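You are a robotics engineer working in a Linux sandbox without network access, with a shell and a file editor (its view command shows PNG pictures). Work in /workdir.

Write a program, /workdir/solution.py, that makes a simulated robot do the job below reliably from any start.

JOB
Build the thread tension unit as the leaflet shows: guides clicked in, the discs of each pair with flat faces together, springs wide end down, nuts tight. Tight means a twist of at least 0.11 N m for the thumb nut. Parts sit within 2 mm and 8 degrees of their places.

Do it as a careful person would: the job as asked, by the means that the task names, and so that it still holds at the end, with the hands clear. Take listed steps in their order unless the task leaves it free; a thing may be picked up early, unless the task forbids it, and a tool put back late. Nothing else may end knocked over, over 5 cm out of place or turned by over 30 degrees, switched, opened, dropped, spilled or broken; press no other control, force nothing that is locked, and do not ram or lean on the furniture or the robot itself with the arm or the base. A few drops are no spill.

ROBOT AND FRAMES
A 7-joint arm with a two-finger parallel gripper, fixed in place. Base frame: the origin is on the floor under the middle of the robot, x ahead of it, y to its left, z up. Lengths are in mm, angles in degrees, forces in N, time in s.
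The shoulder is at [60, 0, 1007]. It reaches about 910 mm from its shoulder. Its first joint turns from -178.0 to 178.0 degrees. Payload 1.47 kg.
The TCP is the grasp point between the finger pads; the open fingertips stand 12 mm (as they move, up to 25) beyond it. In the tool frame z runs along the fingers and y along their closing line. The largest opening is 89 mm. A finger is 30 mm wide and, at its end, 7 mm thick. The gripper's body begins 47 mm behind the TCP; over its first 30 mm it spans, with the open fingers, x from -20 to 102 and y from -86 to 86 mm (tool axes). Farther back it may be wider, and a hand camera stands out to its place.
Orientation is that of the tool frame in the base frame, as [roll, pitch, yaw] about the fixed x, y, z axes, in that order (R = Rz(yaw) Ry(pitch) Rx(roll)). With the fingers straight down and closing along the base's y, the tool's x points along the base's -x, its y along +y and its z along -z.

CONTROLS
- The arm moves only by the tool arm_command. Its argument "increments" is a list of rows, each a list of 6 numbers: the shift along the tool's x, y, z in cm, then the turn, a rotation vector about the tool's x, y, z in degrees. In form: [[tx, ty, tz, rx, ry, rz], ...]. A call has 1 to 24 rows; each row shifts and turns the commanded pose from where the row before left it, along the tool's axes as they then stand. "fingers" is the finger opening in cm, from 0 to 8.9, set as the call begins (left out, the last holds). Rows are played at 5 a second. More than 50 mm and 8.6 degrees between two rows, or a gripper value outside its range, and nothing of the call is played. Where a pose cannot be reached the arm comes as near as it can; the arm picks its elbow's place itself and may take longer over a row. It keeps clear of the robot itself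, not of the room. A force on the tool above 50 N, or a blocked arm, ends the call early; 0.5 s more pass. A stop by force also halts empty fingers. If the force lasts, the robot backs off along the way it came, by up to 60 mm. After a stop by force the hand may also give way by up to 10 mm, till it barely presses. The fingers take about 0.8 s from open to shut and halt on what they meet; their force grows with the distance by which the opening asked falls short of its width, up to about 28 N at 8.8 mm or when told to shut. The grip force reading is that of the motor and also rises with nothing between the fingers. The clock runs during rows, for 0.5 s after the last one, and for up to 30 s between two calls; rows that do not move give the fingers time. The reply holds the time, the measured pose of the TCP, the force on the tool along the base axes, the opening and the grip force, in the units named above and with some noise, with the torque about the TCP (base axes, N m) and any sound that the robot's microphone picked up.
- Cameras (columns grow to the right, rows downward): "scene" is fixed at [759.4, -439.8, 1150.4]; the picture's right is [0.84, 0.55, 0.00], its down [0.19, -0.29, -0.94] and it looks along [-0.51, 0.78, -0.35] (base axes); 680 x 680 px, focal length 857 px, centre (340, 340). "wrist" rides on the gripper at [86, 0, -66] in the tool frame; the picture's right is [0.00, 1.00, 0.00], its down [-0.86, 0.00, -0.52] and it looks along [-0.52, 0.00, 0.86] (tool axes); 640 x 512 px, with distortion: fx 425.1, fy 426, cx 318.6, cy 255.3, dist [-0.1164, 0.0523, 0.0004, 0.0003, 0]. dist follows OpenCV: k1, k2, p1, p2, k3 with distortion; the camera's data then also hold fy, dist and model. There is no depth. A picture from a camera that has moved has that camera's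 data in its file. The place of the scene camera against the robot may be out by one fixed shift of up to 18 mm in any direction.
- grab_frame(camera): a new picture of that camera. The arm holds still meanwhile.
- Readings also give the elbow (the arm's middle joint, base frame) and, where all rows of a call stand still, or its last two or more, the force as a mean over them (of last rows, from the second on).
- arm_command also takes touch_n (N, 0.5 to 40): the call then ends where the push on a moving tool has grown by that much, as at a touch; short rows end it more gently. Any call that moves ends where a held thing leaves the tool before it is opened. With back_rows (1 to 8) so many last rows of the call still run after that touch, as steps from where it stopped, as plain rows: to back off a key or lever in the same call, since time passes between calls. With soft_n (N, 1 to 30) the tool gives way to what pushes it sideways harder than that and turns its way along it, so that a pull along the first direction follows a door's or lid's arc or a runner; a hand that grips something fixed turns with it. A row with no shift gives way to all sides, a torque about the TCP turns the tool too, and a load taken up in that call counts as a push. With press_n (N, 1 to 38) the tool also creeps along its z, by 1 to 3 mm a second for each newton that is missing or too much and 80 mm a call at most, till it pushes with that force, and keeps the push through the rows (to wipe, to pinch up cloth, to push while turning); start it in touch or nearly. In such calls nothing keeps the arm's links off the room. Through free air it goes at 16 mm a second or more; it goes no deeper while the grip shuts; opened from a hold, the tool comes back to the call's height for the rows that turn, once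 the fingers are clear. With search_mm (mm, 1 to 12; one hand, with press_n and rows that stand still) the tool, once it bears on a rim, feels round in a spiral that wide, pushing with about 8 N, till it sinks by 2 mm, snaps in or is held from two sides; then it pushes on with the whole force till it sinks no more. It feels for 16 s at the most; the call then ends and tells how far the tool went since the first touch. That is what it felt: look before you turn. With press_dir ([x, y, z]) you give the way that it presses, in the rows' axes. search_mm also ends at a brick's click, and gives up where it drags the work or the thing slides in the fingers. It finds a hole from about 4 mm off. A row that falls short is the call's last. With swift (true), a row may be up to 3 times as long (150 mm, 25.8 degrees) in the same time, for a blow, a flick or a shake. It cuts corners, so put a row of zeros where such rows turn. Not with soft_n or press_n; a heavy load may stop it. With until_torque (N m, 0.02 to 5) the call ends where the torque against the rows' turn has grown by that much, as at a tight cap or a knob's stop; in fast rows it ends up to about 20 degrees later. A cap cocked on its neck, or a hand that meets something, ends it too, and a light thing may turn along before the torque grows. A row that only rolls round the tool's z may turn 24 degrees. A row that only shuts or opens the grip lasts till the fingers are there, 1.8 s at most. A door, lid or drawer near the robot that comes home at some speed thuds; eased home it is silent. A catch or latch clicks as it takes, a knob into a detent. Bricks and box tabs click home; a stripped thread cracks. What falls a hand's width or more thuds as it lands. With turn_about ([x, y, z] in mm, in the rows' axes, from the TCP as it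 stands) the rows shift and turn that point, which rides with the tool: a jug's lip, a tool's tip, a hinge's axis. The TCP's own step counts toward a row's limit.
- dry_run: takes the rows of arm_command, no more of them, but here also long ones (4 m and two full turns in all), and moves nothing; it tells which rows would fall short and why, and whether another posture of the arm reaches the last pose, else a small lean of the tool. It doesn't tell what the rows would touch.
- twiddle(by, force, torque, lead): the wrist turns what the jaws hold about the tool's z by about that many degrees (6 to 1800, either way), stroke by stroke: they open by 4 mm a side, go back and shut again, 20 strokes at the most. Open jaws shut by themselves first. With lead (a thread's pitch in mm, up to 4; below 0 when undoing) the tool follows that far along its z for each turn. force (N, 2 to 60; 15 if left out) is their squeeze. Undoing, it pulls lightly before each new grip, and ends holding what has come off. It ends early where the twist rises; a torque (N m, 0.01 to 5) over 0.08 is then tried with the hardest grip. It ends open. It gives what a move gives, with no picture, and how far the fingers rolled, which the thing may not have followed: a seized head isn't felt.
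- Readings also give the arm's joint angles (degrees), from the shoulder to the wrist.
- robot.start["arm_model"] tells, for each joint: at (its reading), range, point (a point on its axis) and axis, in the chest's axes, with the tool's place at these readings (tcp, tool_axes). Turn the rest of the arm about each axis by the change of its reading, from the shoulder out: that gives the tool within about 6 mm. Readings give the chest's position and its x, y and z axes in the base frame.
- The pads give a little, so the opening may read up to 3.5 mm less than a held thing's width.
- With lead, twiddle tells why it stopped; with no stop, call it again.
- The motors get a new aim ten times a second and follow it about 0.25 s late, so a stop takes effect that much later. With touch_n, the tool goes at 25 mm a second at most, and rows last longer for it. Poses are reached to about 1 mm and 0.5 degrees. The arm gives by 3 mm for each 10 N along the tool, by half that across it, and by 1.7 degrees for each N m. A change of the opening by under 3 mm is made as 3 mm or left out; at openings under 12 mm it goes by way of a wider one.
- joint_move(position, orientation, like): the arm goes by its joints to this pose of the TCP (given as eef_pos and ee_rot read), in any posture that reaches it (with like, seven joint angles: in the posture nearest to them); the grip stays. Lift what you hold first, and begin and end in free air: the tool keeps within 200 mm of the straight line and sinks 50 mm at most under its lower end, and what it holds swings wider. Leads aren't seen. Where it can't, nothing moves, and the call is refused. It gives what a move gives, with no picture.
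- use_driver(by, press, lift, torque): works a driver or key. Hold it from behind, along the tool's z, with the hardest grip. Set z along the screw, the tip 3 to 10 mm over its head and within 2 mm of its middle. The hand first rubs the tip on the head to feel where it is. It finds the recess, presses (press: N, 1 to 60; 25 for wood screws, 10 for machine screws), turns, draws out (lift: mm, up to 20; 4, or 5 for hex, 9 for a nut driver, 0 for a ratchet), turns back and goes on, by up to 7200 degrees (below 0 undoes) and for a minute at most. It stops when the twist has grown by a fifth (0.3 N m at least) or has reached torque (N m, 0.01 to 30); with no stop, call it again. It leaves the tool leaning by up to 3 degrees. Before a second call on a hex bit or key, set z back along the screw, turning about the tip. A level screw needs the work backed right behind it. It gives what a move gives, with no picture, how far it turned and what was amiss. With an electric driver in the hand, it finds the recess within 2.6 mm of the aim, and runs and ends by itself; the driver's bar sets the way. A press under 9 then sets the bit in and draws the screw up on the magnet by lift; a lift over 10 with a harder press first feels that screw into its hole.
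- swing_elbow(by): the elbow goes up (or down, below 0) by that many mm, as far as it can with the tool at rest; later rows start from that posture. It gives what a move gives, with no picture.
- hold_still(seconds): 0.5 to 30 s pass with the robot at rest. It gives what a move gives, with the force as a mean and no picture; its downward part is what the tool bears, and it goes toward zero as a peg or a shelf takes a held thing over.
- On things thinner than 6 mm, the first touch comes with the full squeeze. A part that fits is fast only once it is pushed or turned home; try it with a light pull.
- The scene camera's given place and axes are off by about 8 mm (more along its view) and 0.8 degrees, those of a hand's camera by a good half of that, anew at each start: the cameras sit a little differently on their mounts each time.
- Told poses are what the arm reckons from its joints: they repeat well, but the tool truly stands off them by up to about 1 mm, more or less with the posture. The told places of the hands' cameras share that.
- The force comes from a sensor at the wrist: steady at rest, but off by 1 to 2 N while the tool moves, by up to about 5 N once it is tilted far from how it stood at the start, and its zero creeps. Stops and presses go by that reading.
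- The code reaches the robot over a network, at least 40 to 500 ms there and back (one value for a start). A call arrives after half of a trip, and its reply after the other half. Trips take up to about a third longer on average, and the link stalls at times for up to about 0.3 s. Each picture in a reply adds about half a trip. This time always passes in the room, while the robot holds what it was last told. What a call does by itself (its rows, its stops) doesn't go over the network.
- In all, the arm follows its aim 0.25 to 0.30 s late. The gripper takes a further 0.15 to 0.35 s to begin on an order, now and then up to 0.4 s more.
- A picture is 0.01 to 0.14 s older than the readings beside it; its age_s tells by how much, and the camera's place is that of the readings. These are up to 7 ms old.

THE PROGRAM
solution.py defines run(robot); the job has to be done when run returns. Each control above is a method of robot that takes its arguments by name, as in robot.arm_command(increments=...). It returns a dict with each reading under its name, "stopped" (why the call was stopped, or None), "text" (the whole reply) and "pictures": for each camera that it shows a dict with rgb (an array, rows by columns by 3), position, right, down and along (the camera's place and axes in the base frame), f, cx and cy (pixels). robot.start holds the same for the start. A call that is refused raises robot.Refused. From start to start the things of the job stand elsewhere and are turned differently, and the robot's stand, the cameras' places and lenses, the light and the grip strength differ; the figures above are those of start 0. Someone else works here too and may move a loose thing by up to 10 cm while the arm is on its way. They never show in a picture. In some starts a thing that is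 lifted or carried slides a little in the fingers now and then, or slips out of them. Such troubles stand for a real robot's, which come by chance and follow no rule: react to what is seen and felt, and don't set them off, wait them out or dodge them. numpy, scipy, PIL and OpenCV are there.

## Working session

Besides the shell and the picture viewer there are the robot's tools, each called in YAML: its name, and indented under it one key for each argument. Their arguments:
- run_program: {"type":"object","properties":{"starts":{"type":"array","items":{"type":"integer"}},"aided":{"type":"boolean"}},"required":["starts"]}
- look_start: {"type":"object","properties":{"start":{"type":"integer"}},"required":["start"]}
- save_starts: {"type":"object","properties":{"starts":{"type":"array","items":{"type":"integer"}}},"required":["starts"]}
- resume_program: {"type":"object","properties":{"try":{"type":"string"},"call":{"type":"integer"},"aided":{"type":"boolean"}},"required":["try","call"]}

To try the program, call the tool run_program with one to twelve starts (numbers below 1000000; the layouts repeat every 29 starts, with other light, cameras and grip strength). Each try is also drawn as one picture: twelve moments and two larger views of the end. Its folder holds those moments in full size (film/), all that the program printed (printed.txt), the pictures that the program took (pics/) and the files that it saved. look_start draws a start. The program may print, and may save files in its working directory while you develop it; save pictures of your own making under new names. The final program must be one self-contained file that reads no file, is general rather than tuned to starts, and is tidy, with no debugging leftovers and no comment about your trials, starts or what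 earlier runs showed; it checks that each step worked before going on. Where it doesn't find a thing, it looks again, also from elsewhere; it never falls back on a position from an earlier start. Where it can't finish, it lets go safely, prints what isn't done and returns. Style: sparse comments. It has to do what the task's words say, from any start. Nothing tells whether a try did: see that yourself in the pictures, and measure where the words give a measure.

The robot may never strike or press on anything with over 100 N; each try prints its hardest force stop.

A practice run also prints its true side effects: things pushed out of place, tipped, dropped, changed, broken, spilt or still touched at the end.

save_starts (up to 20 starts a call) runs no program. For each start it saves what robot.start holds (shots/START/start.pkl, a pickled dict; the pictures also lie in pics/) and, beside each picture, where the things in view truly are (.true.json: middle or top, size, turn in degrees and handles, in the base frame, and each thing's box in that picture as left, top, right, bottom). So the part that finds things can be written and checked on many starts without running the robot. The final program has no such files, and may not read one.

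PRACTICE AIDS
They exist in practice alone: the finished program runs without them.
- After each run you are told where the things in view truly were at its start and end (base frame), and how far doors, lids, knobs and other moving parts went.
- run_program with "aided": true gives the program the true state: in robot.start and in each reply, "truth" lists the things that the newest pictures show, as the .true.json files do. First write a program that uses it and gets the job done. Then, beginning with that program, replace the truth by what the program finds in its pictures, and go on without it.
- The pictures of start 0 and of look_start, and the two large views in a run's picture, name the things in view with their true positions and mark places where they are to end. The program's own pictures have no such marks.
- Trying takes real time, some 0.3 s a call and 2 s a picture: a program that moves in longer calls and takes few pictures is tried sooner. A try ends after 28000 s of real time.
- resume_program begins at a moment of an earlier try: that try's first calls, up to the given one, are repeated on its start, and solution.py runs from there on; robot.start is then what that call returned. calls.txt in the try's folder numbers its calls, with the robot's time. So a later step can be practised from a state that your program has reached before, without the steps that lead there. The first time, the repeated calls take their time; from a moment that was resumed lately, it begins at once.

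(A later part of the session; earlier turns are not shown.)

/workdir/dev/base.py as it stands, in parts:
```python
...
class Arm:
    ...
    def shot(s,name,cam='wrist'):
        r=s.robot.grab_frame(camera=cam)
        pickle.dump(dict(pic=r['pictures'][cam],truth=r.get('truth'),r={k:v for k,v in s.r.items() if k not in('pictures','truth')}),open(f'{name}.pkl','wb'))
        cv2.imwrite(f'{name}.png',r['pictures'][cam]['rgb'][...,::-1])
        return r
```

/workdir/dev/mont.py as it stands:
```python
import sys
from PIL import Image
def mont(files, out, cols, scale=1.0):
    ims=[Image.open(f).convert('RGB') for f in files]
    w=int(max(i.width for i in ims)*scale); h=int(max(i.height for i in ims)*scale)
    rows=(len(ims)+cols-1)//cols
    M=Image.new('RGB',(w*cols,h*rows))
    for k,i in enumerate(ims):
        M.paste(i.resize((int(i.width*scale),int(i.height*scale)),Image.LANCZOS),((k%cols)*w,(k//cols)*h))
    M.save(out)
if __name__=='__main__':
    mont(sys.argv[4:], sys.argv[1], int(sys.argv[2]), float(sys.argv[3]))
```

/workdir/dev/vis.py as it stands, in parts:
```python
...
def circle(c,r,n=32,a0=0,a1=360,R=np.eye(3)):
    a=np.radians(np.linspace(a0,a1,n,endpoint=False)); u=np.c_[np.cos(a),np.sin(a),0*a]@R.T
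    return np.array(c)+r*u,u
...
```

run_program:
  starts: [0]
  aided: true

```text
start 0: the program ran to its end; ended at 357 s after 131 calls; force stops 0; side effects: none; picture: runs/008_start0/film.png
truly, at the start (base frame, mm): tension block middle [349.0, 209.0, 780.0], turned 39.0 degrees; felt washer middle [153.0, 460.0, 763.0], turned 141.0 degrees; tension disc middle [158.0, 379.0, 760.0], turned 141.0 degrees; tension disc middle [73.0, 449.0, 763.0], turned 141.0 degrees; brass collar middle [196.0, 426.0, 763.0], turned 141.0 degrees; cone spring middle [201.0, 344.0, 768.0], turned 141.0 degrees; stop washer middle [111.0, 495.0, 763.0], turned 141.0 degrees; felt washer middle [526.0, 127.0, 763.0], turned 141.0 degrees; tension disc middle [521.0, 208.0, 760.0], turned 141.0 degrees; tension disc middle [606.0, 138.0, 763.0], turned 141.0 degrees; brass collar middle [483.0, 161.0, 763.0], turned 141.0 degrees; cone spring middle [568.0, 92.0, 768.0], turned 141.0 degrees; stop washer middle [611.0, 57.0, 763.0], turned 141.0 degrees; thumb nut middle [116.0, 414.0, 768.0], turned 141.0 degrees; thread guide middle [283.0, 307.0, 747.0], turned -69.0 degrees; thumb nut middle [564.0, 173.0, 768.0], turned 141.0 degrees
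truly, at the end (base frame, mm): tension block middle [349.0, 209.0, 780.0], turned 39.0 degrees; felt washer middle [153.0, 460.0, 763.0], turned 141.0 degrees; tension disc middle [158.0, 379.0, 760.0], turned 141.0 degrees; tension disc middle [73.0, 449.0, 763.0], turned 141.0 degrees; brass collar middle [196.0, 426.0, 763.0], turned 141.0 degrees; cone spring middle [201.0, 344.0, 768.0], turned 141.0 degrees; stop washer middle [111.0, 495.0, 763.0], turned 141.0 degrees; tension disc middle [372.0, 230.0, 780.0], turned -141.0 degrees; tension disc middle [372.0, 230.0, 785.0], turned -141.0 degrees; brass collar middle [372.0, 230.0, 787.0], turned -142.0 degrees; cone spring middle [373.0, 231.0, 797.0], turned -141.0 degrees; stop washer middle [372.0, 230.0, 806.0], turned -142.0 degrees; thumb nut middle [116.0, 414.0, 768.0], turned 141.0 degrees; thread guide middle [283.0, 307.0, 747.0], turned -69.0 degrees; thumb nut middle [372.0, 230.0, 815.0], turned 56.0 degrees; thread guide middle [457.0, 299.0, 747.0], turned 168.0 degrees
, -0.1, -39.1] e [-0.1  0.5  1.1] F [-0.7, 0.1, 0.3] w 17.9 27.8  t 152.2 
above [373.4, 230.8, 845.9] [179.7, 0.3, 39.4] e [-0.3  0.3 -0.5] F [-0.6, -0.3, 0.4] w 17.9 28.4  t 158.7 
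down [373.5, 230.5, 832.6] [179.7, 0.3, 39.4] e [0. 0. 0.] F [-0.7, -0.3, 0.4] w 17.9 28.0 stopped in row 7: the force on the tool changed by as much as was asked; the commanded pose now lies on the row's line, as far along as the tool got t 161.4 
  bottom 809.2
rest [373.6, 230.5, 832.8] [179.7, 0.3, 39.4] e [0.1 0.  0.2] F [-1.0, -0.4, 0.3] w 17.9 27.7  t 162.7 
nut grip [565.1, 173.8, 788.7] [-179.5, 0.1, -39.1] e [0.  1.1 0.8] F [-0.7, -0.2, 0.7] w 23.9 28.1  t 177.3 
lift [564.6, 173.7, 813.3] [-179.5, 0.1, -39.1] e [-0.5  1.   0.4] F [-0.7, -0.4, 0.1] w 23.9 27.5  t 179.2 
above [373.7, 231.1, 849.9] [-179.9, -0.2, 39.5] e [0.  0.6 0. ] F [-0.8, -0.2, 0.1] w 23.9 27.6  t 185.6 
down [373.4, 230.7, 847.2] [-179.9, -0.2, 39.5] e [0. 0. 0.] F [-0.7, -0.4, 0.2] w 23.9 27.6 stopped in row 6: the force on the tool changed by as much as was asked; the commanded pose now lies on the row's line, as far along as the tool got t 188.2 
  bottom 820.3000000000001
clock: 254.3
eef_pos: [372.9, 229.6, 844.9]
ee_rot: [-179.8, 0.3, -120.9]
contact_force: [-0.7, -0.3, 0.1]
mean force: [-0.74, -0.33, 0.0]
ft_torque: [0.04, -0.11, 0.01]
gripper_width: 36.1
gripper_force: 0.2
joint angles: [10.8, -4.7, 25.7, 144.1, 3.1, 39.9, 154.9]
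elbow: [78.0, 27.0, 1303.0]
chest position: [0.2, -0.0, 1006.8]
chest axes: [[1.0, 0.0, 0.0], [0.0, 1.0, 0.0], [0.0, 0.0, 1.0]]
fingers rolled: 1060.0
strokes: 7
clock: 317.7
eef_pos: [372.7, 229.9, 842.7]
ee_rot: [-179.8, 0.2, -121.4]
contact_force: [-0.5, -0.4, 0.1]
mean force: [-0.46, -0.4, 0.21]
ft_torque: [0.05, -0.09, 0.01]
gripper_width: 36.1
gripper_force: 0.0
joint angles: [10.3, -4.3, 26.1, 144.1, 2.9, 39.5, 155.6]
elbow: [80.2, 27.1, 1302.9]
chest position: [0.2, -0.0, 1006.8]
chest axes: [[1.0, 0.0, 0.0], [0.0, 1.0, 0.0], [0.0, 0.0, 1.0]]
fingers rolled: 900.0
strokes: 6
clock: 354.5
eef_pos: [372.8, 229.9, 841.7]
ee_rot: [-179.5, 0.4, -63.2]
contact_force: [-0.9, -0.1, 0.3]
mean force: [-0.83, -0.22, 0.32]
ft_torque: [0.01, -0.15, 0.01]
gripper_width: 36.1
gripper_force: 0.2
joint angles: [13.6, -4.2, 22.7, 144.4, 3.2, 39.0, 96.9]
elbow: [81.0, 26.0, 1303.0]
chest position: [0.2, -0.0, 1006.8]
chest axes: [[1.0, 0.0, 0.0], [0.0, 1.0, 0.0], [0.0, 0.0, 1.0]]
fingers rolled: 309.0
strokes: 4
stopped: the twist at the wrist rose to the torque asked for
```

```bash
cd /workdir; head -43 runs/008_start0/printed.txt | sed 's/stopped in row \([0-9]*\).*t \([0-9.]*\)/STOP\1 t \2/' | grep -v '^lift\|^rest' | cut -c1-150; python3 - <<'E'
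from PIL import Image
R='/workdir/runs/008_start0/'
names=['felt','lo','up','collar','spring','stop','nut']
M=Image.new('RGB',(270*7,300*4))
for i,n in enumerate(names):
    for j,k in enumerate(('2','3','4','5' if n!='nut' else '6')):
        im=Image.open(R+n+k+'.png').crop((245,280,425,480) if j<3 else (245,200,425,400)); M.paste(im.resize((270,300),Image.BICUBIC),(i*270,j*300))
M.save('/workdir/dev/m1.png')
E
```

```text
felt grip [527.1, 126.1, 785.0] [-179.8, 0.2, -39.0] e [-0.1 -0.1  0.1] F [0.0, -0.2, 0.4] w 17.9 27.9  t 13.9 
above [373.9, 230.4, 847.1] [179.9, -0.2, 39.4] e [ 0.2 -0.1  0.2] F [-0.3, -0.2, 0.1] w 17.9 28.0  t 22.2 
down [373.8, 230.8, 833.0] [179.9, -0.2, 39.4] e [0. 0. 0.] F [-0.6, -0.4, 0.7] w 17.9 27.7 STOP7 t 25.0 
  bottom 809.1
lo grip [522.4, 207.2, 780.1] [179.7, 0.1, -39.2] e [-0.  -0.3 -0.3] F [-0.4, -0.1, 0.2] w 30.0 28.1  t 40.8 
above [373.5, 230.5, 845.4] [-179.9, 0.2, 39.3] e [-0.2  0.   0. ] F [-0.3, 0.1, 0.1] w 30.0 28.2  t 49.1 
down [373.7, 231.0, 837.8] [-179.9, 0.2, 39.3] e [0. 0. 0.] F [-0.3, -0.3, -0.1] w 30.0 27.8 STOP5 t 51.4 
  bottom 815.4
up grip [607.5, 137.3, 786.8] [-180.0, 0.0, -39.3] e [-0.2 -0.7  0.9] F [-0.3, -0.1, 0.3] w 30.0 27.8  t 67.2 
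above [373.0, 229.8, 848.7] [179.8, 0.0, 39.4] e [-0.7 -0.7  0.8] F [-0.2, -0.2, 0.3] w 30.0 28.0  t 75.5 
down [373.3, 230.1, 808.0] [179.9, 0.0, 39.4] e [0. 0. 0.] F [-0.6, -0.1, 0.4] w 30.0 27.8 STOP16 t 80.1 
  bottom 783.1
collar grip [484.6, 161.0, 785.3] [-179.8, 0.3, -38.9] e [0.1 0.  0.4] F [-0.4, -0.3, -0.1] w 18.6 27.5  t 96.0 
above [373.9, 230.3, 847.2] [-180.0, 0.0, 39.4] e [ 0.2 -0.2  0.3] F [-0.5, -0.1, 0.1] w 18.6 27.7  t 104.5 
down [373.9, 230.2, 842.7] [-180.0, 0.0, 39.4] e [0. 0. 0.] F [-0.6, 0.0, -0.3] w 18.6 28.1 STOP3 t 106.5 
  bottom 818.8000000000001
spring grip [570.1, 91.7, 784.0] [-180.0, 0.3, -39.2] e [0.3 0.2 0.1] F [-0.5, 0.1, 0.2] w 20.1 28.2  t 122.2 
above [373.9, 230.2, 846.4] [-179.6, 0.0, 39.4] e [ 0.2 -0.3  0.5] F [-0.5, -0.1, 0.3] w 20.1 28.4  t 130.4 
down [374.1, 230.4, 813.1] [-179.7, 0.0, 39.4] e [0. 0. 0.] F [-0.6, 0.0, 1.0] w 20.1 27.7 STOP13 t 134.6 
  bottom 790.2
stop grip [612.6, 57.3, 785.4] [179.9, -0.1, -39.1] e [0.1 0.6 1. ] F [-0.6, 0.0, 0.4] w 17.9 28.0  t 150.3 
above [373.4, 230.8, 845.9] [179.7, 0.3, 39.4] e [-0.3  0.3 -0.5] F [-0.6, -0.3, 0.4] w 17.9 28.4  t 158.7 
down [373.5, 230.5, 832.6] [179.7, 0.3, 39.4] e [0. 0. 0.] F [-0.7, -0.3, 0.4] w 17.9 28.0 STOP7 t 161.4 
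  bottom 809.2
nut grip [565.1, 173.8, 788.7] [-179.5, 0.1, -39.1] e [0.  1.1 0.8] F [-0.7, -0.2, 0.7] w 23.9 28.1  t 177.3 
above [373.7, 231.1, 849.9] [-179.9, -0.2, 39.5] e [0.  0.6 0. ] F [-0.8, -0.2, 0.1] w 23.9 27.6  t 185.6 
down [373.4, 230.7, 847.2] [-179.9, -0.2, 39.5] e [0. 0. 0.] F [-0.7, -0.4, 0.2] w 23.9 27.6 STOP6 t 188.2 
  bottom 820.3000000000001
clock: 254.3
eef_pos: [372.9, 229.6, 844.9]
```

View /workdir/dev/m1.png

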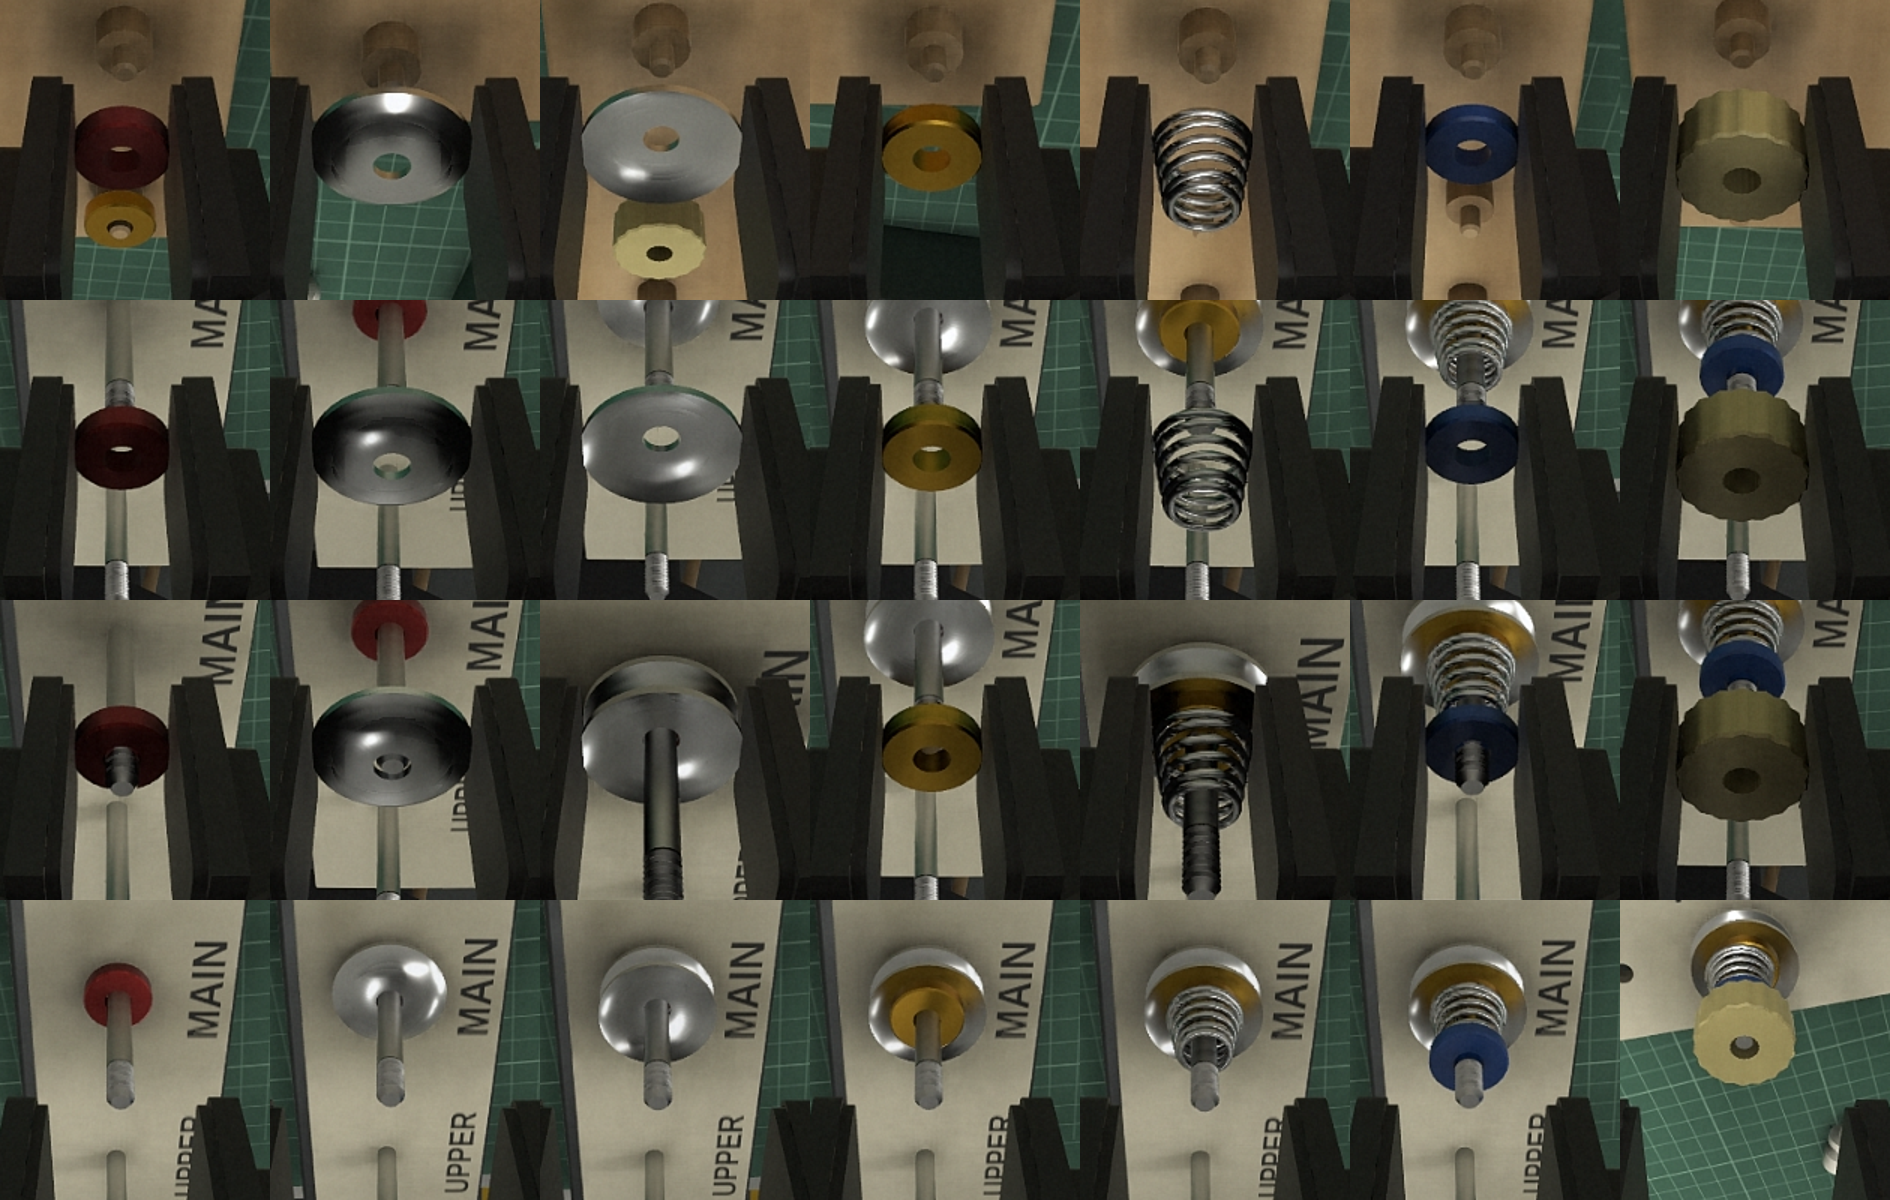

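```bash
cd /workdir
cat > dev/t4.py <<'E'
import numpy as np,pickle
from scipy.spatial.transform import Rotation as Rot
np.set_printoptions(precision=1,suppress=True,linewidth=170)
PT=np.array([(60,0,0),(60,0,0),(60,0,293),(112.5,0,293),(35,0,635.5),(35,0,635.5),(-41,0,732.5)])+[0,0,1007.]
AX=np.array([(0,0,1),(0,1,0)]*3+[(0,0,1)],float)
def fk(q):
    R=np.eye(3);t=np.zeros(3);P=[];A=[]
    for i in range(7):
        p=R@PT[i]+t;P.append(p);A.append(R@AX[i]);R=R@Rot.from_rotvec(AX[i]*q[i],degrees=True).as_matrix();t=p-R@PT[i]
    return R@np.array([-41,0,1889.3])+t,R@np.diag([-1,-1,1.]),np.array(P),np.array(A)
def track(q,p1,R1,W,k=0,q0=None,n=None):
    p0,R0,_,_=fk(q); rv=Rot.from_matrix(R0.T@R1).as_rotvec(); q=np.array(q,float)
    n=2*max(1,int(np.ceil(max(np.linalg.norm(p1-p0)/45,np.degrees(np.linalg.norm(rv))/8))))
    for s in np.linspace(0,1,n+1)[1:]:
        for it in range(2):
            p,R,P,A=fk(q); J=np.r_[np.cross(A,p-P).T/1000,A.T]
            e=np.r_[(p0+(p1-p0)*s-p)/1000,Rot.from_matrix(R0@Rot.from_rotvec(rv*s).as_matrix()@R.T).as_rotvec()]
            Jp=(J/W).T@np.linalg.inv((J/W)@J.T+1e-8*np.eye(6))
            q+=np.degrees(Jp@e)+k*(np.eye(7)-Jp@J)@(q0-q)
    return q
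L=lambda f:pickle.load(open(f,'rb'))['r']
seq=[[L(f'runs/006_start0/blk{i}.pkl') for i in range(8)],[L(f'runs/007_start0/c{i}.pkl') for i in range(7)],[L(f'runs/007_start0/u{i}.pkl') for i in range(3)]]
r=seq[0][0];print(fk(r['joint angles'])[0],r['eef_pos'])
for S in seq:
  for a,b in zip(S,S[1:]):
    q=track(a['joint angles'],np.array(b['eef_pos']),Rot.from_euler('xyz',b['ee_rot'],degrees=True).as_matrix(),np.ones(7),0,np.zeros(7))
    print(np.array(b['joint angles']),q-b['joint angles'])
E
python3 dev/t4.py
```

```text
[348.8 209.  849.7] [348.8, 209.6, 850.1]
[ 13.9 -11.5  22.3 149.6   6.5  41.2  40.9] [-0.1 -0.   0.1 -0.   0.   0.  -0.1]
[ 19.4 -11.2  16.8 149.6   4.8  41.   -6.7] [-0.  -0.   0.   0.1 -0.   0.  -0. ]
[ 24.2 -11.   11.9 149.7   3.3  40.9 -50.5] [-0.  -0.   0.   0.  -0.1  0.1  0. ]
[ 28.9 -10.9   7.1 149.7   2.   40.9 -94.6] [ 0.  -0.   0.   0.  -0.1  0.   0.1]
[ 29.5 -21.7   6.2 159.5   3.4  41.8 -96.1] [-0.1  0.   0.1  0.   0.1 -0.  -0.2]
[ 15.  -23.1  21.7 159.2  12.3  42.9 -13. ] [-0.6 -0.1  0.6 -0.   0.4  0.  -0.4]
[ -2.  -26.8  39.5 158.4  23.8  45.5  68.5] [ 0.9  0.3 -1.   0.  -0.7 -0.1  0.4]
[ 34.6   1.9   1.8 129.7  -0.9  68.5  -1.9] [ 0.1  0.  -0.1 -0.  -0.1  0.  -0. ]
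[ 38.3  -4.8   6.8 138.7 -18.5  59.3 -43.5] [ 0.7  0.1 -0.8 -0.  -0.1  0.  -0. ]
[ 44.8 -15.6 -17.2 154.5  24.5  36.9 -91.4] [-2.7  0.3  2.7 -0.1  1.3  0.3 -1. ]
[ 27.4 -19.6   8.1 142.8   3.2  56.6  -6. ] [ 0.5  0.  -0.5 -0.  -0.3  0.1  0.3]
[  6.2 -19.   39.2 154.9 -12.9  35.1  84.5] [ 0.3  0.2 -0.3 -0.  -0.3  0.   0.2]
[ 11.2  -5.5  15.4 139.4  21.   58.9  43.2] [ 0.2  0.  -0.2 -0.   0.  -0.  -0.1]
[ 39.3  -1.7  40.7 134.1   1.2  47.4 -62.1] [-0.3  0.1  0.3 -0.1 -0.1  0.   0. ]
[ 40.2   4.3  40.  136.5  -4.6  40.4 -16.7] [-0.1  0.1 -0.  -0.1 -0.1  0.1 -0. ]
```

```bash
cd /workdir
python3 - <<'E'
import pickle,glob,numpy as np,cv2,sys
sys.path.insert(0,'dev')
seen={}
for f in glob.glob('runs/00[45]_start0/*.pkl'):
    d=pickle.load(open(f,'rb'))
    for t in (d.get('truth') or []) if isinstance(d,dict) else []:
        if t['name'] not in('felt washer','tension disc','brass collar','cone spring','stop washer','thumb nut'): seen[(t['name'],tuple(t['centre']))]={k:v for k,v in t.items() if k!='box'}
for v in seen.values(): print(v)
from vis import *
# ortho of scene pictures on table plane
tiles=[]
for s in (0,3,6,14,16,25,12,24):
    p=pickle.load(open(f'shots/{s}/start.pkl','rb'))['pictures']['scene']
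    X,Y=np.meshgrid(np.arange(1000,-200,-3.),np.arange(800,-700,-3.),indexing='ij')
    q=(np.stack([X,Y,0*X+740],-1)-p['position'])@np.c_[p['right'],p['down'],p['along']]
    uv=(q[...,:2]/q[...,2:]*p['f']+340).astype(np.float32)
    t=cv2.remap(p['rgb'],uv[...,0],uv[...,1],cv2.INTER_LINEAR); cv2.circle(t,(266,313),20,(255,0,0),2); cv2.putText(t,str(s),(5,20),0,.7,(255,255,0),2); tiles.append(t)
cv2.imwrite('dev/m1.png',np.vstack([np.hstack(tiles[:4]),np.hstack(tiles[4:])])[...,::-1])
E
```

```text
{'name': 'tension block', 'centre': [349.0, 209.0, 780.0], 'size': [170.0, 64.0, 80.0], 'yaw': 39.0, 'tilt': 0, 'foot_top_z': [740.0, 820.0]}
{'name': 'thread guide', 'centre': [283.0, 307.0, 747.0], 'size': [14.0, 14.0, 24.0], 'yaw': -69.0, 'tilt': 90, 'foot_top_z': [740.0, 754.0]}
{'name': 'thread guide', 'centre': [457.0, 299.0, 747.0], 'size': [14.0, 14.0, 24.0], 'yaw': 168.0, 'tilt': 90, 'foot_top_z': [740.0, 754.0]}
{'name': 'peg board', 'centre': [566.0, 132.0, 754.0], 'size': [216.0, 116.0, 28.0], 'yaw': -39.0, 'tilt': 0, 'foot_top_z': [740.0, 768.0]}
{'name': 'brass type', 'centre': [639.0, -14.0, 763.0], 'size': [18.0, 22.0, 26.0], 'yaw': -45.0, 'tilt': 0, 'foot_top_z': [750.0, 776.0]}
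{'name': 'knurled nut', 'centre': [679.0, 25.0, 754.0], 'size': [22.0, 22.0, 9.0], 'yaw': 135.0, 'tilt': 0, 'foot_top_z': [750.0, 759.0]}
{'name': 'brass type', 'centre': [676.0, -51.0, 763.0], 'size': [15.0, 22.0, 26.0], 'yaw': -45.0, 'tilt': 0, 'foot_top_z': [750.0, 776.0]}
{'name': 'brass type', 'centre': [716.0, -11.0, 763.0], 'size': [22.0, 22.0, 26.0], 'yaw': -45.0, 'tilt': 0, 'foot_top_z': [750.0, 776.0]}
{'name': 'type board', 'centre': [714.0, -50.0, 745.0], 'size': [210.0, 110.0, 10.0], 'yaw': -45.0, 'tilt': 0, 'foot_top_z': [740.0, 750.0]}
```

View /workdir/dev/m1.png

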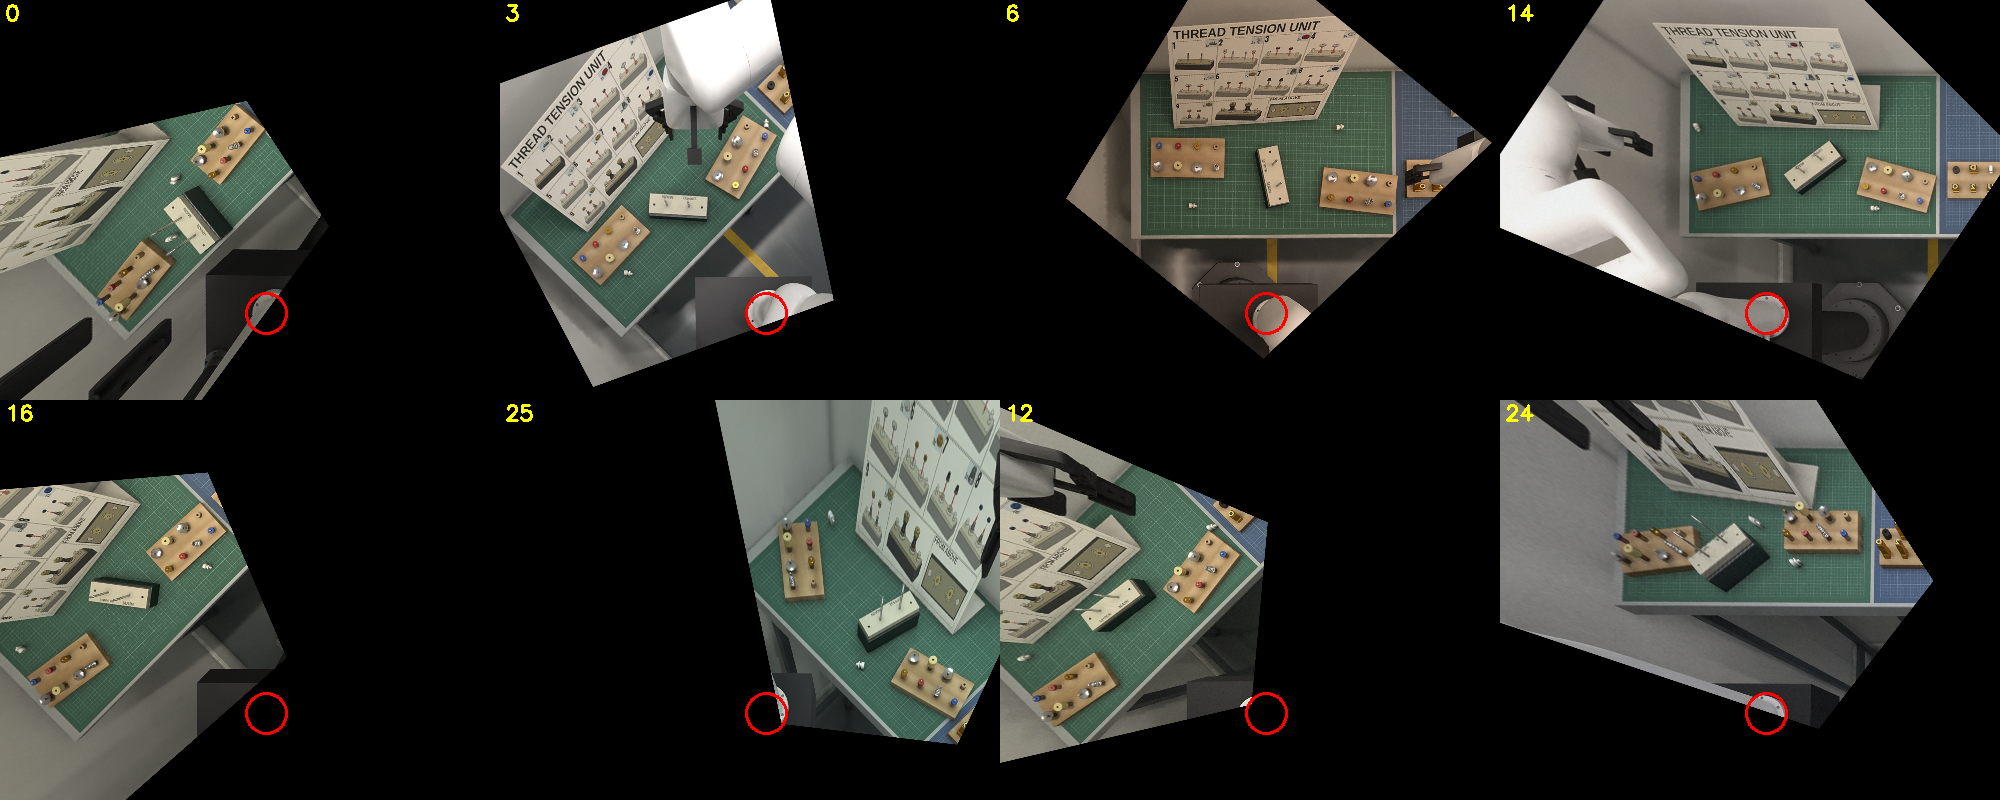

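```bash
cd /workdir; cat > dev/p1_arm.py <<'E'
"""Builds the thread tension unit: two guides, then on each post felt, discs, collar, spring, stop washer, nut.

Lengths are mm and angles degrees. A hand pose is (TCP, yaw, tilt): yaw is the heading of the
camera's side of the hand, and a positive tilt raises that side.
"""
from dataclasses import dataclass, field

import cv2
import numpy as np
from scipy.optimize import least_squares
from scipy.spatial.transform import Rotation

TABLE = 740.0
UP = np.array([0.0, 0.0, 1.0])
STILL = [0.0] * 6


class Trouble(Exception):
    """A step did not work, and the hand is free to try something else."""


def wrap(angle):
    return (angle + 180.0) % 360.0 - 180.0


def unit(v):
    return v / np.linalg.norm(v, axis=-1, keepdims=True)


def heading(angle):
    return np.array([np.cos(np.radians(angle)), np.sin(np.radians(angle)), 0.0])


def bearing(v):
    return float(np.degrees(np.arctan2(v[1], v[0])))


def turned(rotvec):
    return cv2.Rodrigues(np.radians(np.asarray(rotvec, float)))[0]


def rotvec_of(R):
    return Rotation.from_matrix(R).as_rotvec(degrees=True)


def hand_axes(yaw, tilt=0.0):
    return turned([0, 0, yaw]) @ np.diag([1.0, -1.0, -1.0]) @ turned([0, tilt, 0])


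def hand_angles(R):
    return bearing([-R[1, 1], R[0, 1]]), float(np.degrees(np.arcsin(R[2, 0])))


def fingertip(opening):
    """How far the fingertips stand beyond the TCP; they swing on 55 mm links."""
    return np.sqrt(55.0 ** 2 - (opening / 2 - 9.0) ** 2) - 30.0


# ---------------------------------------------------------------- keeping clear

@dataclass
class Box:
    centre: np.ndarray
    axes: np.ndarray
    half: np.ndarray


def upright_box(xy, yaw, length, width, top):
    centre = np.array([xy[0], xy[1], (TABLE + top) / 2])
    return Box(centre, turned([0, 0, yaw]), np.array([length, width, top - TABLE]) / 2)


def box_distance(points, boxes):
    """Distance from each point to the nearest box."""
    centres, axes, halves = (np.array([getattr(b, k) for b in boxes]) for k in ('centre', 'axes', 'half'))
    out = np.abs((points[None] - centres[:, None]) @ axes) - halves[:, None]
    return (np.linalg.norm(np.maximum(out, 0), axis=2) + np.minimum(out.max(2), 0)).min(0)


def finger_balls(opening):
    y, z = opening / 2, fingertip(opening)
    one = [(x, y + 3.5, z - back, 4) for x in (-11.5, -4, 4, 11.5) for back in (3.5, 12)]
    one += [(x, y + 6.5, z - back, 7.5) for x in (-8.5, 8.5) for back in (24, 36)]
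    return np.array([(x, side * y, z, r) for x, y, z, r in one for side in (1, -1)])


def body_balls(opening):
    y, z = opening / 2, fingertip(opening)
    one = [(0, y + 14, z - 47, 11), (0, y + 24, z - 56, 11), (0, y + 34, z - 68, 13), (0, 30, -69, 23),
           (0, 10, -69, 23), (0, 22, -103, 32), (0, 14, -135, 39), (0, 14, -168, 42)]
    middle = [(93, 0, -77, 21), (68, 0, -98, 9), (48, 0, -114, 9), (-42, 0, -90, 20), (-42, 0, -112, 20),
              (0, 0, -210, 44), (0, 0, -252, 48)]
    return np.array([(x, side * y, z, r) for x, y, z, r in one for side in (1, -1)] + middle)


def ball_room(balls, p, R, boxes, table):
    centres = balls[:, :3] @ R.T + p
    room = box_distance(centres, boxes)
    if table:
        room = np.minimum(room, centres[:, 2] - TABLE)
    return float((room - balls[:, 3]).min())


class Chain:
    """The arm's joints, moved as its controller moves them: by the least joint motion."""

    def __init__(self, start):
        model = start['arm_model']
        chest, axes = np.array(start['chest position']), np.array(start['chest axes']).T
        self.zero = np.array(model['at'])
        self.limits = np.array(model['range'])
        self.points = np.array(model['point']) @ axes.T + chest
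        self.axes = unit(np.array(model['axis']) @ axes.T)
        self.tcp = axes @ np.array(model['tcp']) + chest
        self.tool = Rotation.from_matrix(axes @ np.array(model['tool_axes']).T).as_matrix()
        self.shoulder = self.points[0]

    def forward(self, q):
        R, shift, points, axes = np.eye(3), np.zeros(3), [], []
        for point, axis, angle in zip(self.points, self.axes, q - self.zero):
            points.append(R @ point + shift)
            axes.append(R @ axis)
            R = R @ turned(axis * angle)
            shift = points[-1] - R @ point
        return R @ self.tcp + shift, R @ self.tool, np.array(points), np.array(axes)

    def step(self, q, p, R):
        """The joints at a nearby pose, or None where they cannot get there."""
        for _ in range(6):
            at, axes_now, points, axes = self.forward(q)
            error = np.r_[(p - at) / 1000, cv2.Rodrigues(R @ axes_now.T)[0].ravel()]
            if np.abs(error).max() < 5e-4:
                inside = np.all((q > self.limits[:, 0] + 3) & (q < self.limits[:, 1] - 3))
                return q if inside else None
            J = np.r_[np.cross(axes, at - points).T / 1000, axes.T]
            change = np.degrees(J.T @ np.linalg.solve(J @ J.T + 1e-6 * np.eye(6), error))
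            if np.abs(change).max() > 25:
                return None
            q = q + change
        return None

    def forearm_balls(self, q):
        _, _, points, axes = self.forward(q)
        wrist = points[5]
        balls = [(*(wrist + side * 35 * axes[5]), 55) for side in (1, -1)]
        return np.array(balls + [(*(wrist - back * axes[4]), 60) for back in (70, 140, 210, 280)])


class Arm:
    """Moves the hand. 'aim' is the commanded pose, from which the rows of a call count."""

    def __init__(self, robot, obstacles):
        self.robot, self.obstacles = robot, obstacles
        self.chain = Chain(robot.start)
        self.take(robot.start, anew=True)

    def take(self, reply, anew=False):
        self.reply = reply
        self.p = np.array(reply['eef_pos'], float)
        self.R = Rotation.from_euler('xyz', reply['ee_rot'], degrees=True).as_matrix()
        self.q = np.array(reply['joint angles'], float)
        self.opening = reply['gripper_width']
        self.force = np.array(reply.get('mean force', reply['contact_force']), float)
        if anew:
            self.aim, self.aim_axes = self.p, self.R

    def azimuth(self, p):
        return bearing(p - self.chain.shoulder)

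    def send(self, poses, rest=0, opening=None, **options):
        """Goes through the poses; True if a force ended it early."""
        poses = list(poses)
        poses += [poses[-1] if poses else (self.aim, self.aim_axes)] * rest
        if opening is not None:
            options['fingers'] = float(np.clip(opening, 0, 89)) / 10
        for first in range(0, len(poses), 24):
            rows, p0, R0 = [], self.aim, self.aim_axes
            for p, R in poses[first:first + 24]:
                rows.append([*(R0.T @ (p - p0) / 10).tolist(), *rotvec_of(R0.T @ R).tolist()])
                p0, R0 = p, R
            self.take(self.robot.arm_command(increments=rows, **options))
            if any(key.startswith('out of reach') for key in self.reply):
                self.take(self.reply, anew=True)
                raise Trouble('a pose was out of reach')
            if self.reply['stopped']:
                self.resume(p0, R0)
                return True
            self.aim, self.aim_axes = p0, R0
        return False

    def resume(self, p, R):
        """After a stop the commanded pose lies on the way to (p, R), as far as the tool got."""
        way = p - self.aim
        on_line = self.aim + way * ((self.p - self.aim) @ way) / max(way @ way, 1e-9)
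        if np.linalg.norm(on_line - self.p) < 1.5 and np.linalg.norm(rotvec_of(R.T @ self.R)) < 1.0:
            self.aim, self.aim_axes = on_line, R
        else:
            self.aim, self.aim_axes = self.p, self.R

    def line(self, p, R=None, step=40.0, start=None):
        p0, R0 = start or (self.aim, self.aim_axes)
        turn = np.zeros(3) if R is None else rotvec_of(R0.T @ R)
        n = int(max(np.linalg.norm(p - p0) / step, np.linalg.norm(turn) / 8)) + 1
        return [(p0 + (p - p0) * k / n, R0 @ turned(turn * k / n)) for k in range(1, n + 1)]

    def move(self, p, R=None, step=40.0, rest=0, opening=None):
        """A straight move through free air."""
        self.free(self.line(np.asarray(p, float), R, step), rest, opening)

    def free(self, poses, rest=0, opening=None):
        if self.send(poses, rest, opening):
            raise Trouble('the hand met something on its way')
        if rest and np.linalg.norm(self.p - self.aim) < 3:
            self.aim = self.aim + 0.15 * (self.p - self.aim)
            self.aim_axes = self.aim_axes @ turned(0.15 * rotvec_of(self.aim_axes.T @ self.R))

    def feel(self, p, force, step=2.0):
        """A straight move that ends at a touch; True if there was one."""
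        return self.send(self.line(np.asarray(p, float), step=step), touch_n=force)

    def fingers(self, opening):
        self.send([], rest=3, opening=opening)
        for _ in range(3):
            before = self.opening
            if abs(before - opening) < 1:
                break
            self.send([], rest=1)
            if abs(self.opening - before) < 0.3:
                break
        return self.opening

    def room(self, p, R, opening, boxes=None):
        """Free room round the hand; the fingers may come close to the table."""
        boxes = self.obstacles() if boxes is None else boxes
        return min(ball_room(finger_balls(opening), p, R, boxes, False) + 4,
                   ball_room(body_balls(opening), p, R, boxes, True))

    def arc(self, start, end):
        """Poses from one (TCP, yaw, tilt) to another, round the shoulder and never through joint 7's end."""
        ends = []
        for p, yaw, tilt in (start, end):
            azimuth = self.azimuth(p)
            ends.append([np.hypot(*(p - self.chain.shoulder)[:2]), azimuth, p[2], wrap(yaw - azimuth), tilt])
        a, b = np.array(ends)
        d = b - a
        length = np.linalg.norm([d[0], np.radians(d[1]) * max(a[0], b[0]), d[2]])
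        n = int(max(length / 45, np.hypot(d[1] + d[3], d[4]) / 8)) + 1
        poses = []
        for reach, azimuth, z, yaw, tilt in a + d * np.arange(1, n + 1)[:, None] / n:
            p = self.chain.shoulder + reach * heading(azimuth)
            poses.append((np.array([p[0], p[1], z]), hand_axes(azimuth + yaw, tilt)))
        return poses

    def rehearse(self, q, poses, opening, margin, boxes):
        """The joints at the end of the poses, or None if the arm would fall short or come too near a thing."""
        for p, R in poses:
            q = self.chain.step(q, p, R)
            if q is None or self.room(p, R, opening, boxes) < margin:
                return None
            if ball_room(self.chain.forearm_balls(q), 0, np.eye(3), boxes, True) < 5:
                return None
        return q

    def route(self, goal, opening, start=None):
        """Up, across and down to goal = (TCP, yaw, tilt). Gives (poses, joints at the end) or None."""
        boxes = self.obstacles()
        q0, here = start or (self.q, (self.aim, *hand_angles(self.aim_axes)))
        ends = [self.room(p, hand_axes(yaw, tilt), opening, boxes) for p, yaw, tilt in (here, goal)]
        if ends[1] < 3:
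            return None
        lowest = max(here[0][2], goal[0][2])
        heights = [lowest] + [z for z in (815, 865, 910, 970, 1060) if z > lowest + 5]
        for reach in (None, 400.0):
            for z in heights:
                a, b = ((np.array([p[0], p[1], z]), yaw, tilt) for p, yaw, tilt in (here, goal))
                stops = [a, b]
                if reach:
                    inner = self.chain.shoulder + reach * heading(self.azimuth((a[0] + b[0]) / 2))
                    inner[2] = z
                    stops[1:1] = [(inner, self.azimuth(inner) + wrap(yaw - self.azimuth(p)), tilt)
                                  for p, yaw, tilt in (a, b)]
                across = [pose for u, v in zip(stops, stops[1:]) for pose in self.arc(u, v)]
                legs = [(self.arc(here, a) if z > here[0][2] + 1 else [], min(ends[0] - 1, 10)),
                        (across, min(min(ends) - 1, 16) if z == lowest and len(across) < 3 else 16),
                        (self.arc(b, goal) if z > goal[0][2] + 1 else [], min(ends[1] - 1, 10))]
                q = q0
                for poses, margin in legs:
                    q = None if q is None else self.rehearse(q, poses, opening, margin, boxes)
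                if q is not None:
                    return [pose for poses, _ in legs for pose in poses], q
        return None

    def travel(self, goals, opening=None, rest=2):
        """Goes to the first of the goals that the arm can reach, and gives that goal."""
        width = max(self.opening, opening or 0)
        for attempt in range(2):
            for goal in goals:
                found = self.route(goal, width)
                if found:
                    self.free(found[0], rest, opening)
                    return goal
            if attempt == 0:
                self.straighten()
        raise Trouble('no clear way for the arm')

    def straighten(self):
        """Rises to where there is room and takes the plain posture, elbow up."""
        azimuth = self.azimuth(self.aim)
        p = self.chain.shoulder + 380 * heading(azimuth) + 40 * UP
        yaw, tilt = hand_angles(self.aim_axes)
        for z in np.arange(self.aim[2], p[2] + 40, 40):
            if self.rehearse(self.q, self.line(np.r_[self.aim[:2], z], step=20), self.opening, -99,
                             self.obstacles()) is None:
                break
            top = z
        else:
            top = max(p[2], self.aim[2])
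        self.move(np.r_[self.aim[:2], top])
        self.free(self.arc((self.aim, yaw, tilt), (p, yaw, tilt)))
        angles = Rotation.from_matrix(hand_axes(azimuth)).as_euler('xyz', degrees=True)
        self.take(self.robot.joint_move(position=p.tolist(), orientation=angles.tolist(),
                                        like=[azimuth, -20.0, 0.0, 120.0, 0.0, 80.0, 0.0]), anew=True)
E
cat > dev/t5.py <<'E'
import pickle,numpy as np,sys
sys.path.insert(0,'dev')
from scipy.optimize import least_squares
np.set_printoptions(precision=1,suppress=True,linewidth=170)
def go(s,pts):
    p=pickle.load(open(f'shots/{s}/start.pkl','rb'))['pictures']['scene']
    def res(x):
        a=np.radians(x[2]); n=np.array([np.cos(a),np.sin(a),0]); u=np.array([-n[1],n[0],0]); w=n*np.sin(np.radians(x[5]))+np.array([0,0,np.cos(np.radians(x[5]))])
        c=np.array([x[0],x[1],740]); P=np.array([c+u*x[3]/2+w*x[4],c-u*x[3]/2+w*x[4],c+u*x[3]/2,c-u*x[3]/2])
        q=(P-p['position'])@np.c_[p['right'],p['down'],p['along']]
        return (q[:,:2]/q[:,2:]*p['f']+340-pts).ravel()
    r=least_squares(res,[450,450,45,420,300,20]); print(r.x,abs(r.fun).max())
go(1,[(357,29),(661,140),(299,265),(550,428)])
go(10,np.array([(291,974-950),(379,999-950),(175,1140-950),(306,1190-950)])/0.7) if 0 else 0
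go(11,np.array([(679-475,1099-950),(853-475,1104-950),(655-475,1232-950),(828-475,1264-950)])/0.7)
go(7,np.array([(731-475,571-475),(935-475,590-475),(695-475,731-475),(884-475,796-475)])/0.7)
E
python3 dev/t5.py
```

```text
[376.9 518.5  47.5 425.  304.7  18.2] 0.46846885137586014
[530.9 374.8  47.  410.7 311.6  18.9] 0.5087933954642381
[561.8 410.   51.2 421.8 318.7  17.8] 0.7340415761429142
```

```bash
cd /workdir; df -h . | tail -1
cat > dev/p2_see.py <<'E'


# ---------------------------------------------------------------- pictures

@dataclass
class Mount:
    """The wrist camera in the tool frame."""
    p: np.ndarray
    R: np.ndarray
    zoom: float = 1.0

    def changed(self, x):
        return Mount(self.p + x[:3], self.R @ turned(x[3:6]), self.zoom * (1 + x[6] / 100))


def camera_axes(picture):
    return Rotation.from_matrix(np.c_[picture['right'], picture['down'], picture['along']]).as_matrix()


class View:
    """A picture, with the pose (p, R) of what carried the camera."""

    def __init__(self, picture, p, R, mount, opening=0.0):
        self.p, self.R, self.mount, self.opening = p, R, mount, opening
        self.rgb = cv2.GaussianBlur(picture['rgb'].astype(np.float32), (0, 0), 0.7)
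        self.log = np.log(self.rgb + 6)
        self.size = np.array(self.rgb.shape[1::-1])
        self.focal = np.array([picture['f'], picture.get('fy', picture['f'])])
        self.middle = np.array([picture['cx'], picture['cy']])
        self.lens = np.array(picture.get('dist', np.zeros(5)), float)

    @property
    def eye(self):
        return self.p + self.R @ self.mount.p

    def to_tool(self, points):
        return (points - self.p) @ self.R

    def to_base(self, points):
        return points @ self.R.T + self.p

    def project(self, points):
        q = (self.to_tool(points) - self.mount.p) @ self.mount.R
        x, y = np.moveaxis(q[..., :2] / np.maximum(q[..., 2:], 1e-3), -1, 0)
        x, y = np.clip(x, -1.5, 1.5), np.clip(y, -1.5, 1.5)
        k1, k2, p1, p2 = self.lens[:4]
        r = x * x + y * y
        gain = 1 + k1 * r + k2 * r * r
        bent = np.stack([x * gain + 2 * p1 * x * y + p2 * (r + 2 * x * x),
                         y * gain + 2 * p2 * x * y + p1 * (r + 2 * y * y)], -1)
        return bent * self.focal * self.mount.zoom + self.middle

    def on_plane(self, pixels, z):
        """Where the rays through the pixels meet the level plane at z."""
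        bent = (np.reshape(pixels, (-1, 2)) - self.middle) / (self.focal * self.mount.zoom)
        flat = cv2.undistortPoints(bent[:, None], np.eye(3), self.lens)[:, 0]
        rays = np.c_[flat, np.ones(len(flat))] @ (self.R @ self.mount.R).T
        return self.eye + rays * ((z - self.eye[2]) / np.minimum(rays[:, 2:], -1e-3))
E
cat > dev/dbg.py <<'E'


import pickle as _pk
_LOG = []
def _note(tag, arm, reply):
    p = reply['pictures']['wrist']
    name = f'v{len(_LOG):03d}_{tag}'
    _LOG.append(dict(name=name, pic={k: v for k, v in p.items() if k != 'rgb'}, p=arm.p, R=arm.R, opening=arm.opening, truth=reply.get('truth'), clock=arm.reply['clock']))
    _pk.dump(_LOG, open('log.pkl', 'wb'))
E
cat > dev/x_survey.py <<'E'

def run(robot):
    pic=robot.start['pictures']['scene']
    v=View(pic,np.array(pic['position']),camera_axes(pic),Mount(np.zeros(3),np.eye(3)))
    X,Y=np.meshgrid(np.arange(-900,900,6.),np.arange(-900,900,6.)); P=np.stack([X,Y,0*X+TABLE],-1)
    uv=v.project(P).astype(np.float32); o=cv2.remap(v.log,uv[...,0],uv[...,1],cv2.INTER_LINEAR)
    grey=np.median(v.log.reshape(-1,3)-v.log.mean(2).reshape(-1,1),0)
    o=o-grey; m=(o[...,1]-o[...,0]>0.2)&(o[...,1]-o[...,2]>0.05)
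    c=P[m].mean(0)
    far=upright_box(1200*heading(bearing(c)),bearing(c),1000,2000,1040)
    arm=Arm(robot,lambda:[far])
    az=arm.azimuth(c); print('az',round(az))
    arm.straighten()
    for d in (-36,0,36):
        arm.travel([(arm.chain.shoulder+450*heading(az+d)+83*UP,az+d,35)],rest=1)
        _note('survey',arm,robot.grab_frame(camera='wrist'))
E
cat dev/p1_arm.py dev/p2_see.py dev/dbg.py dev/x_survey.py > solution.py
```

```text
/dev/vda        252G  2.0G   80G   3% /
```

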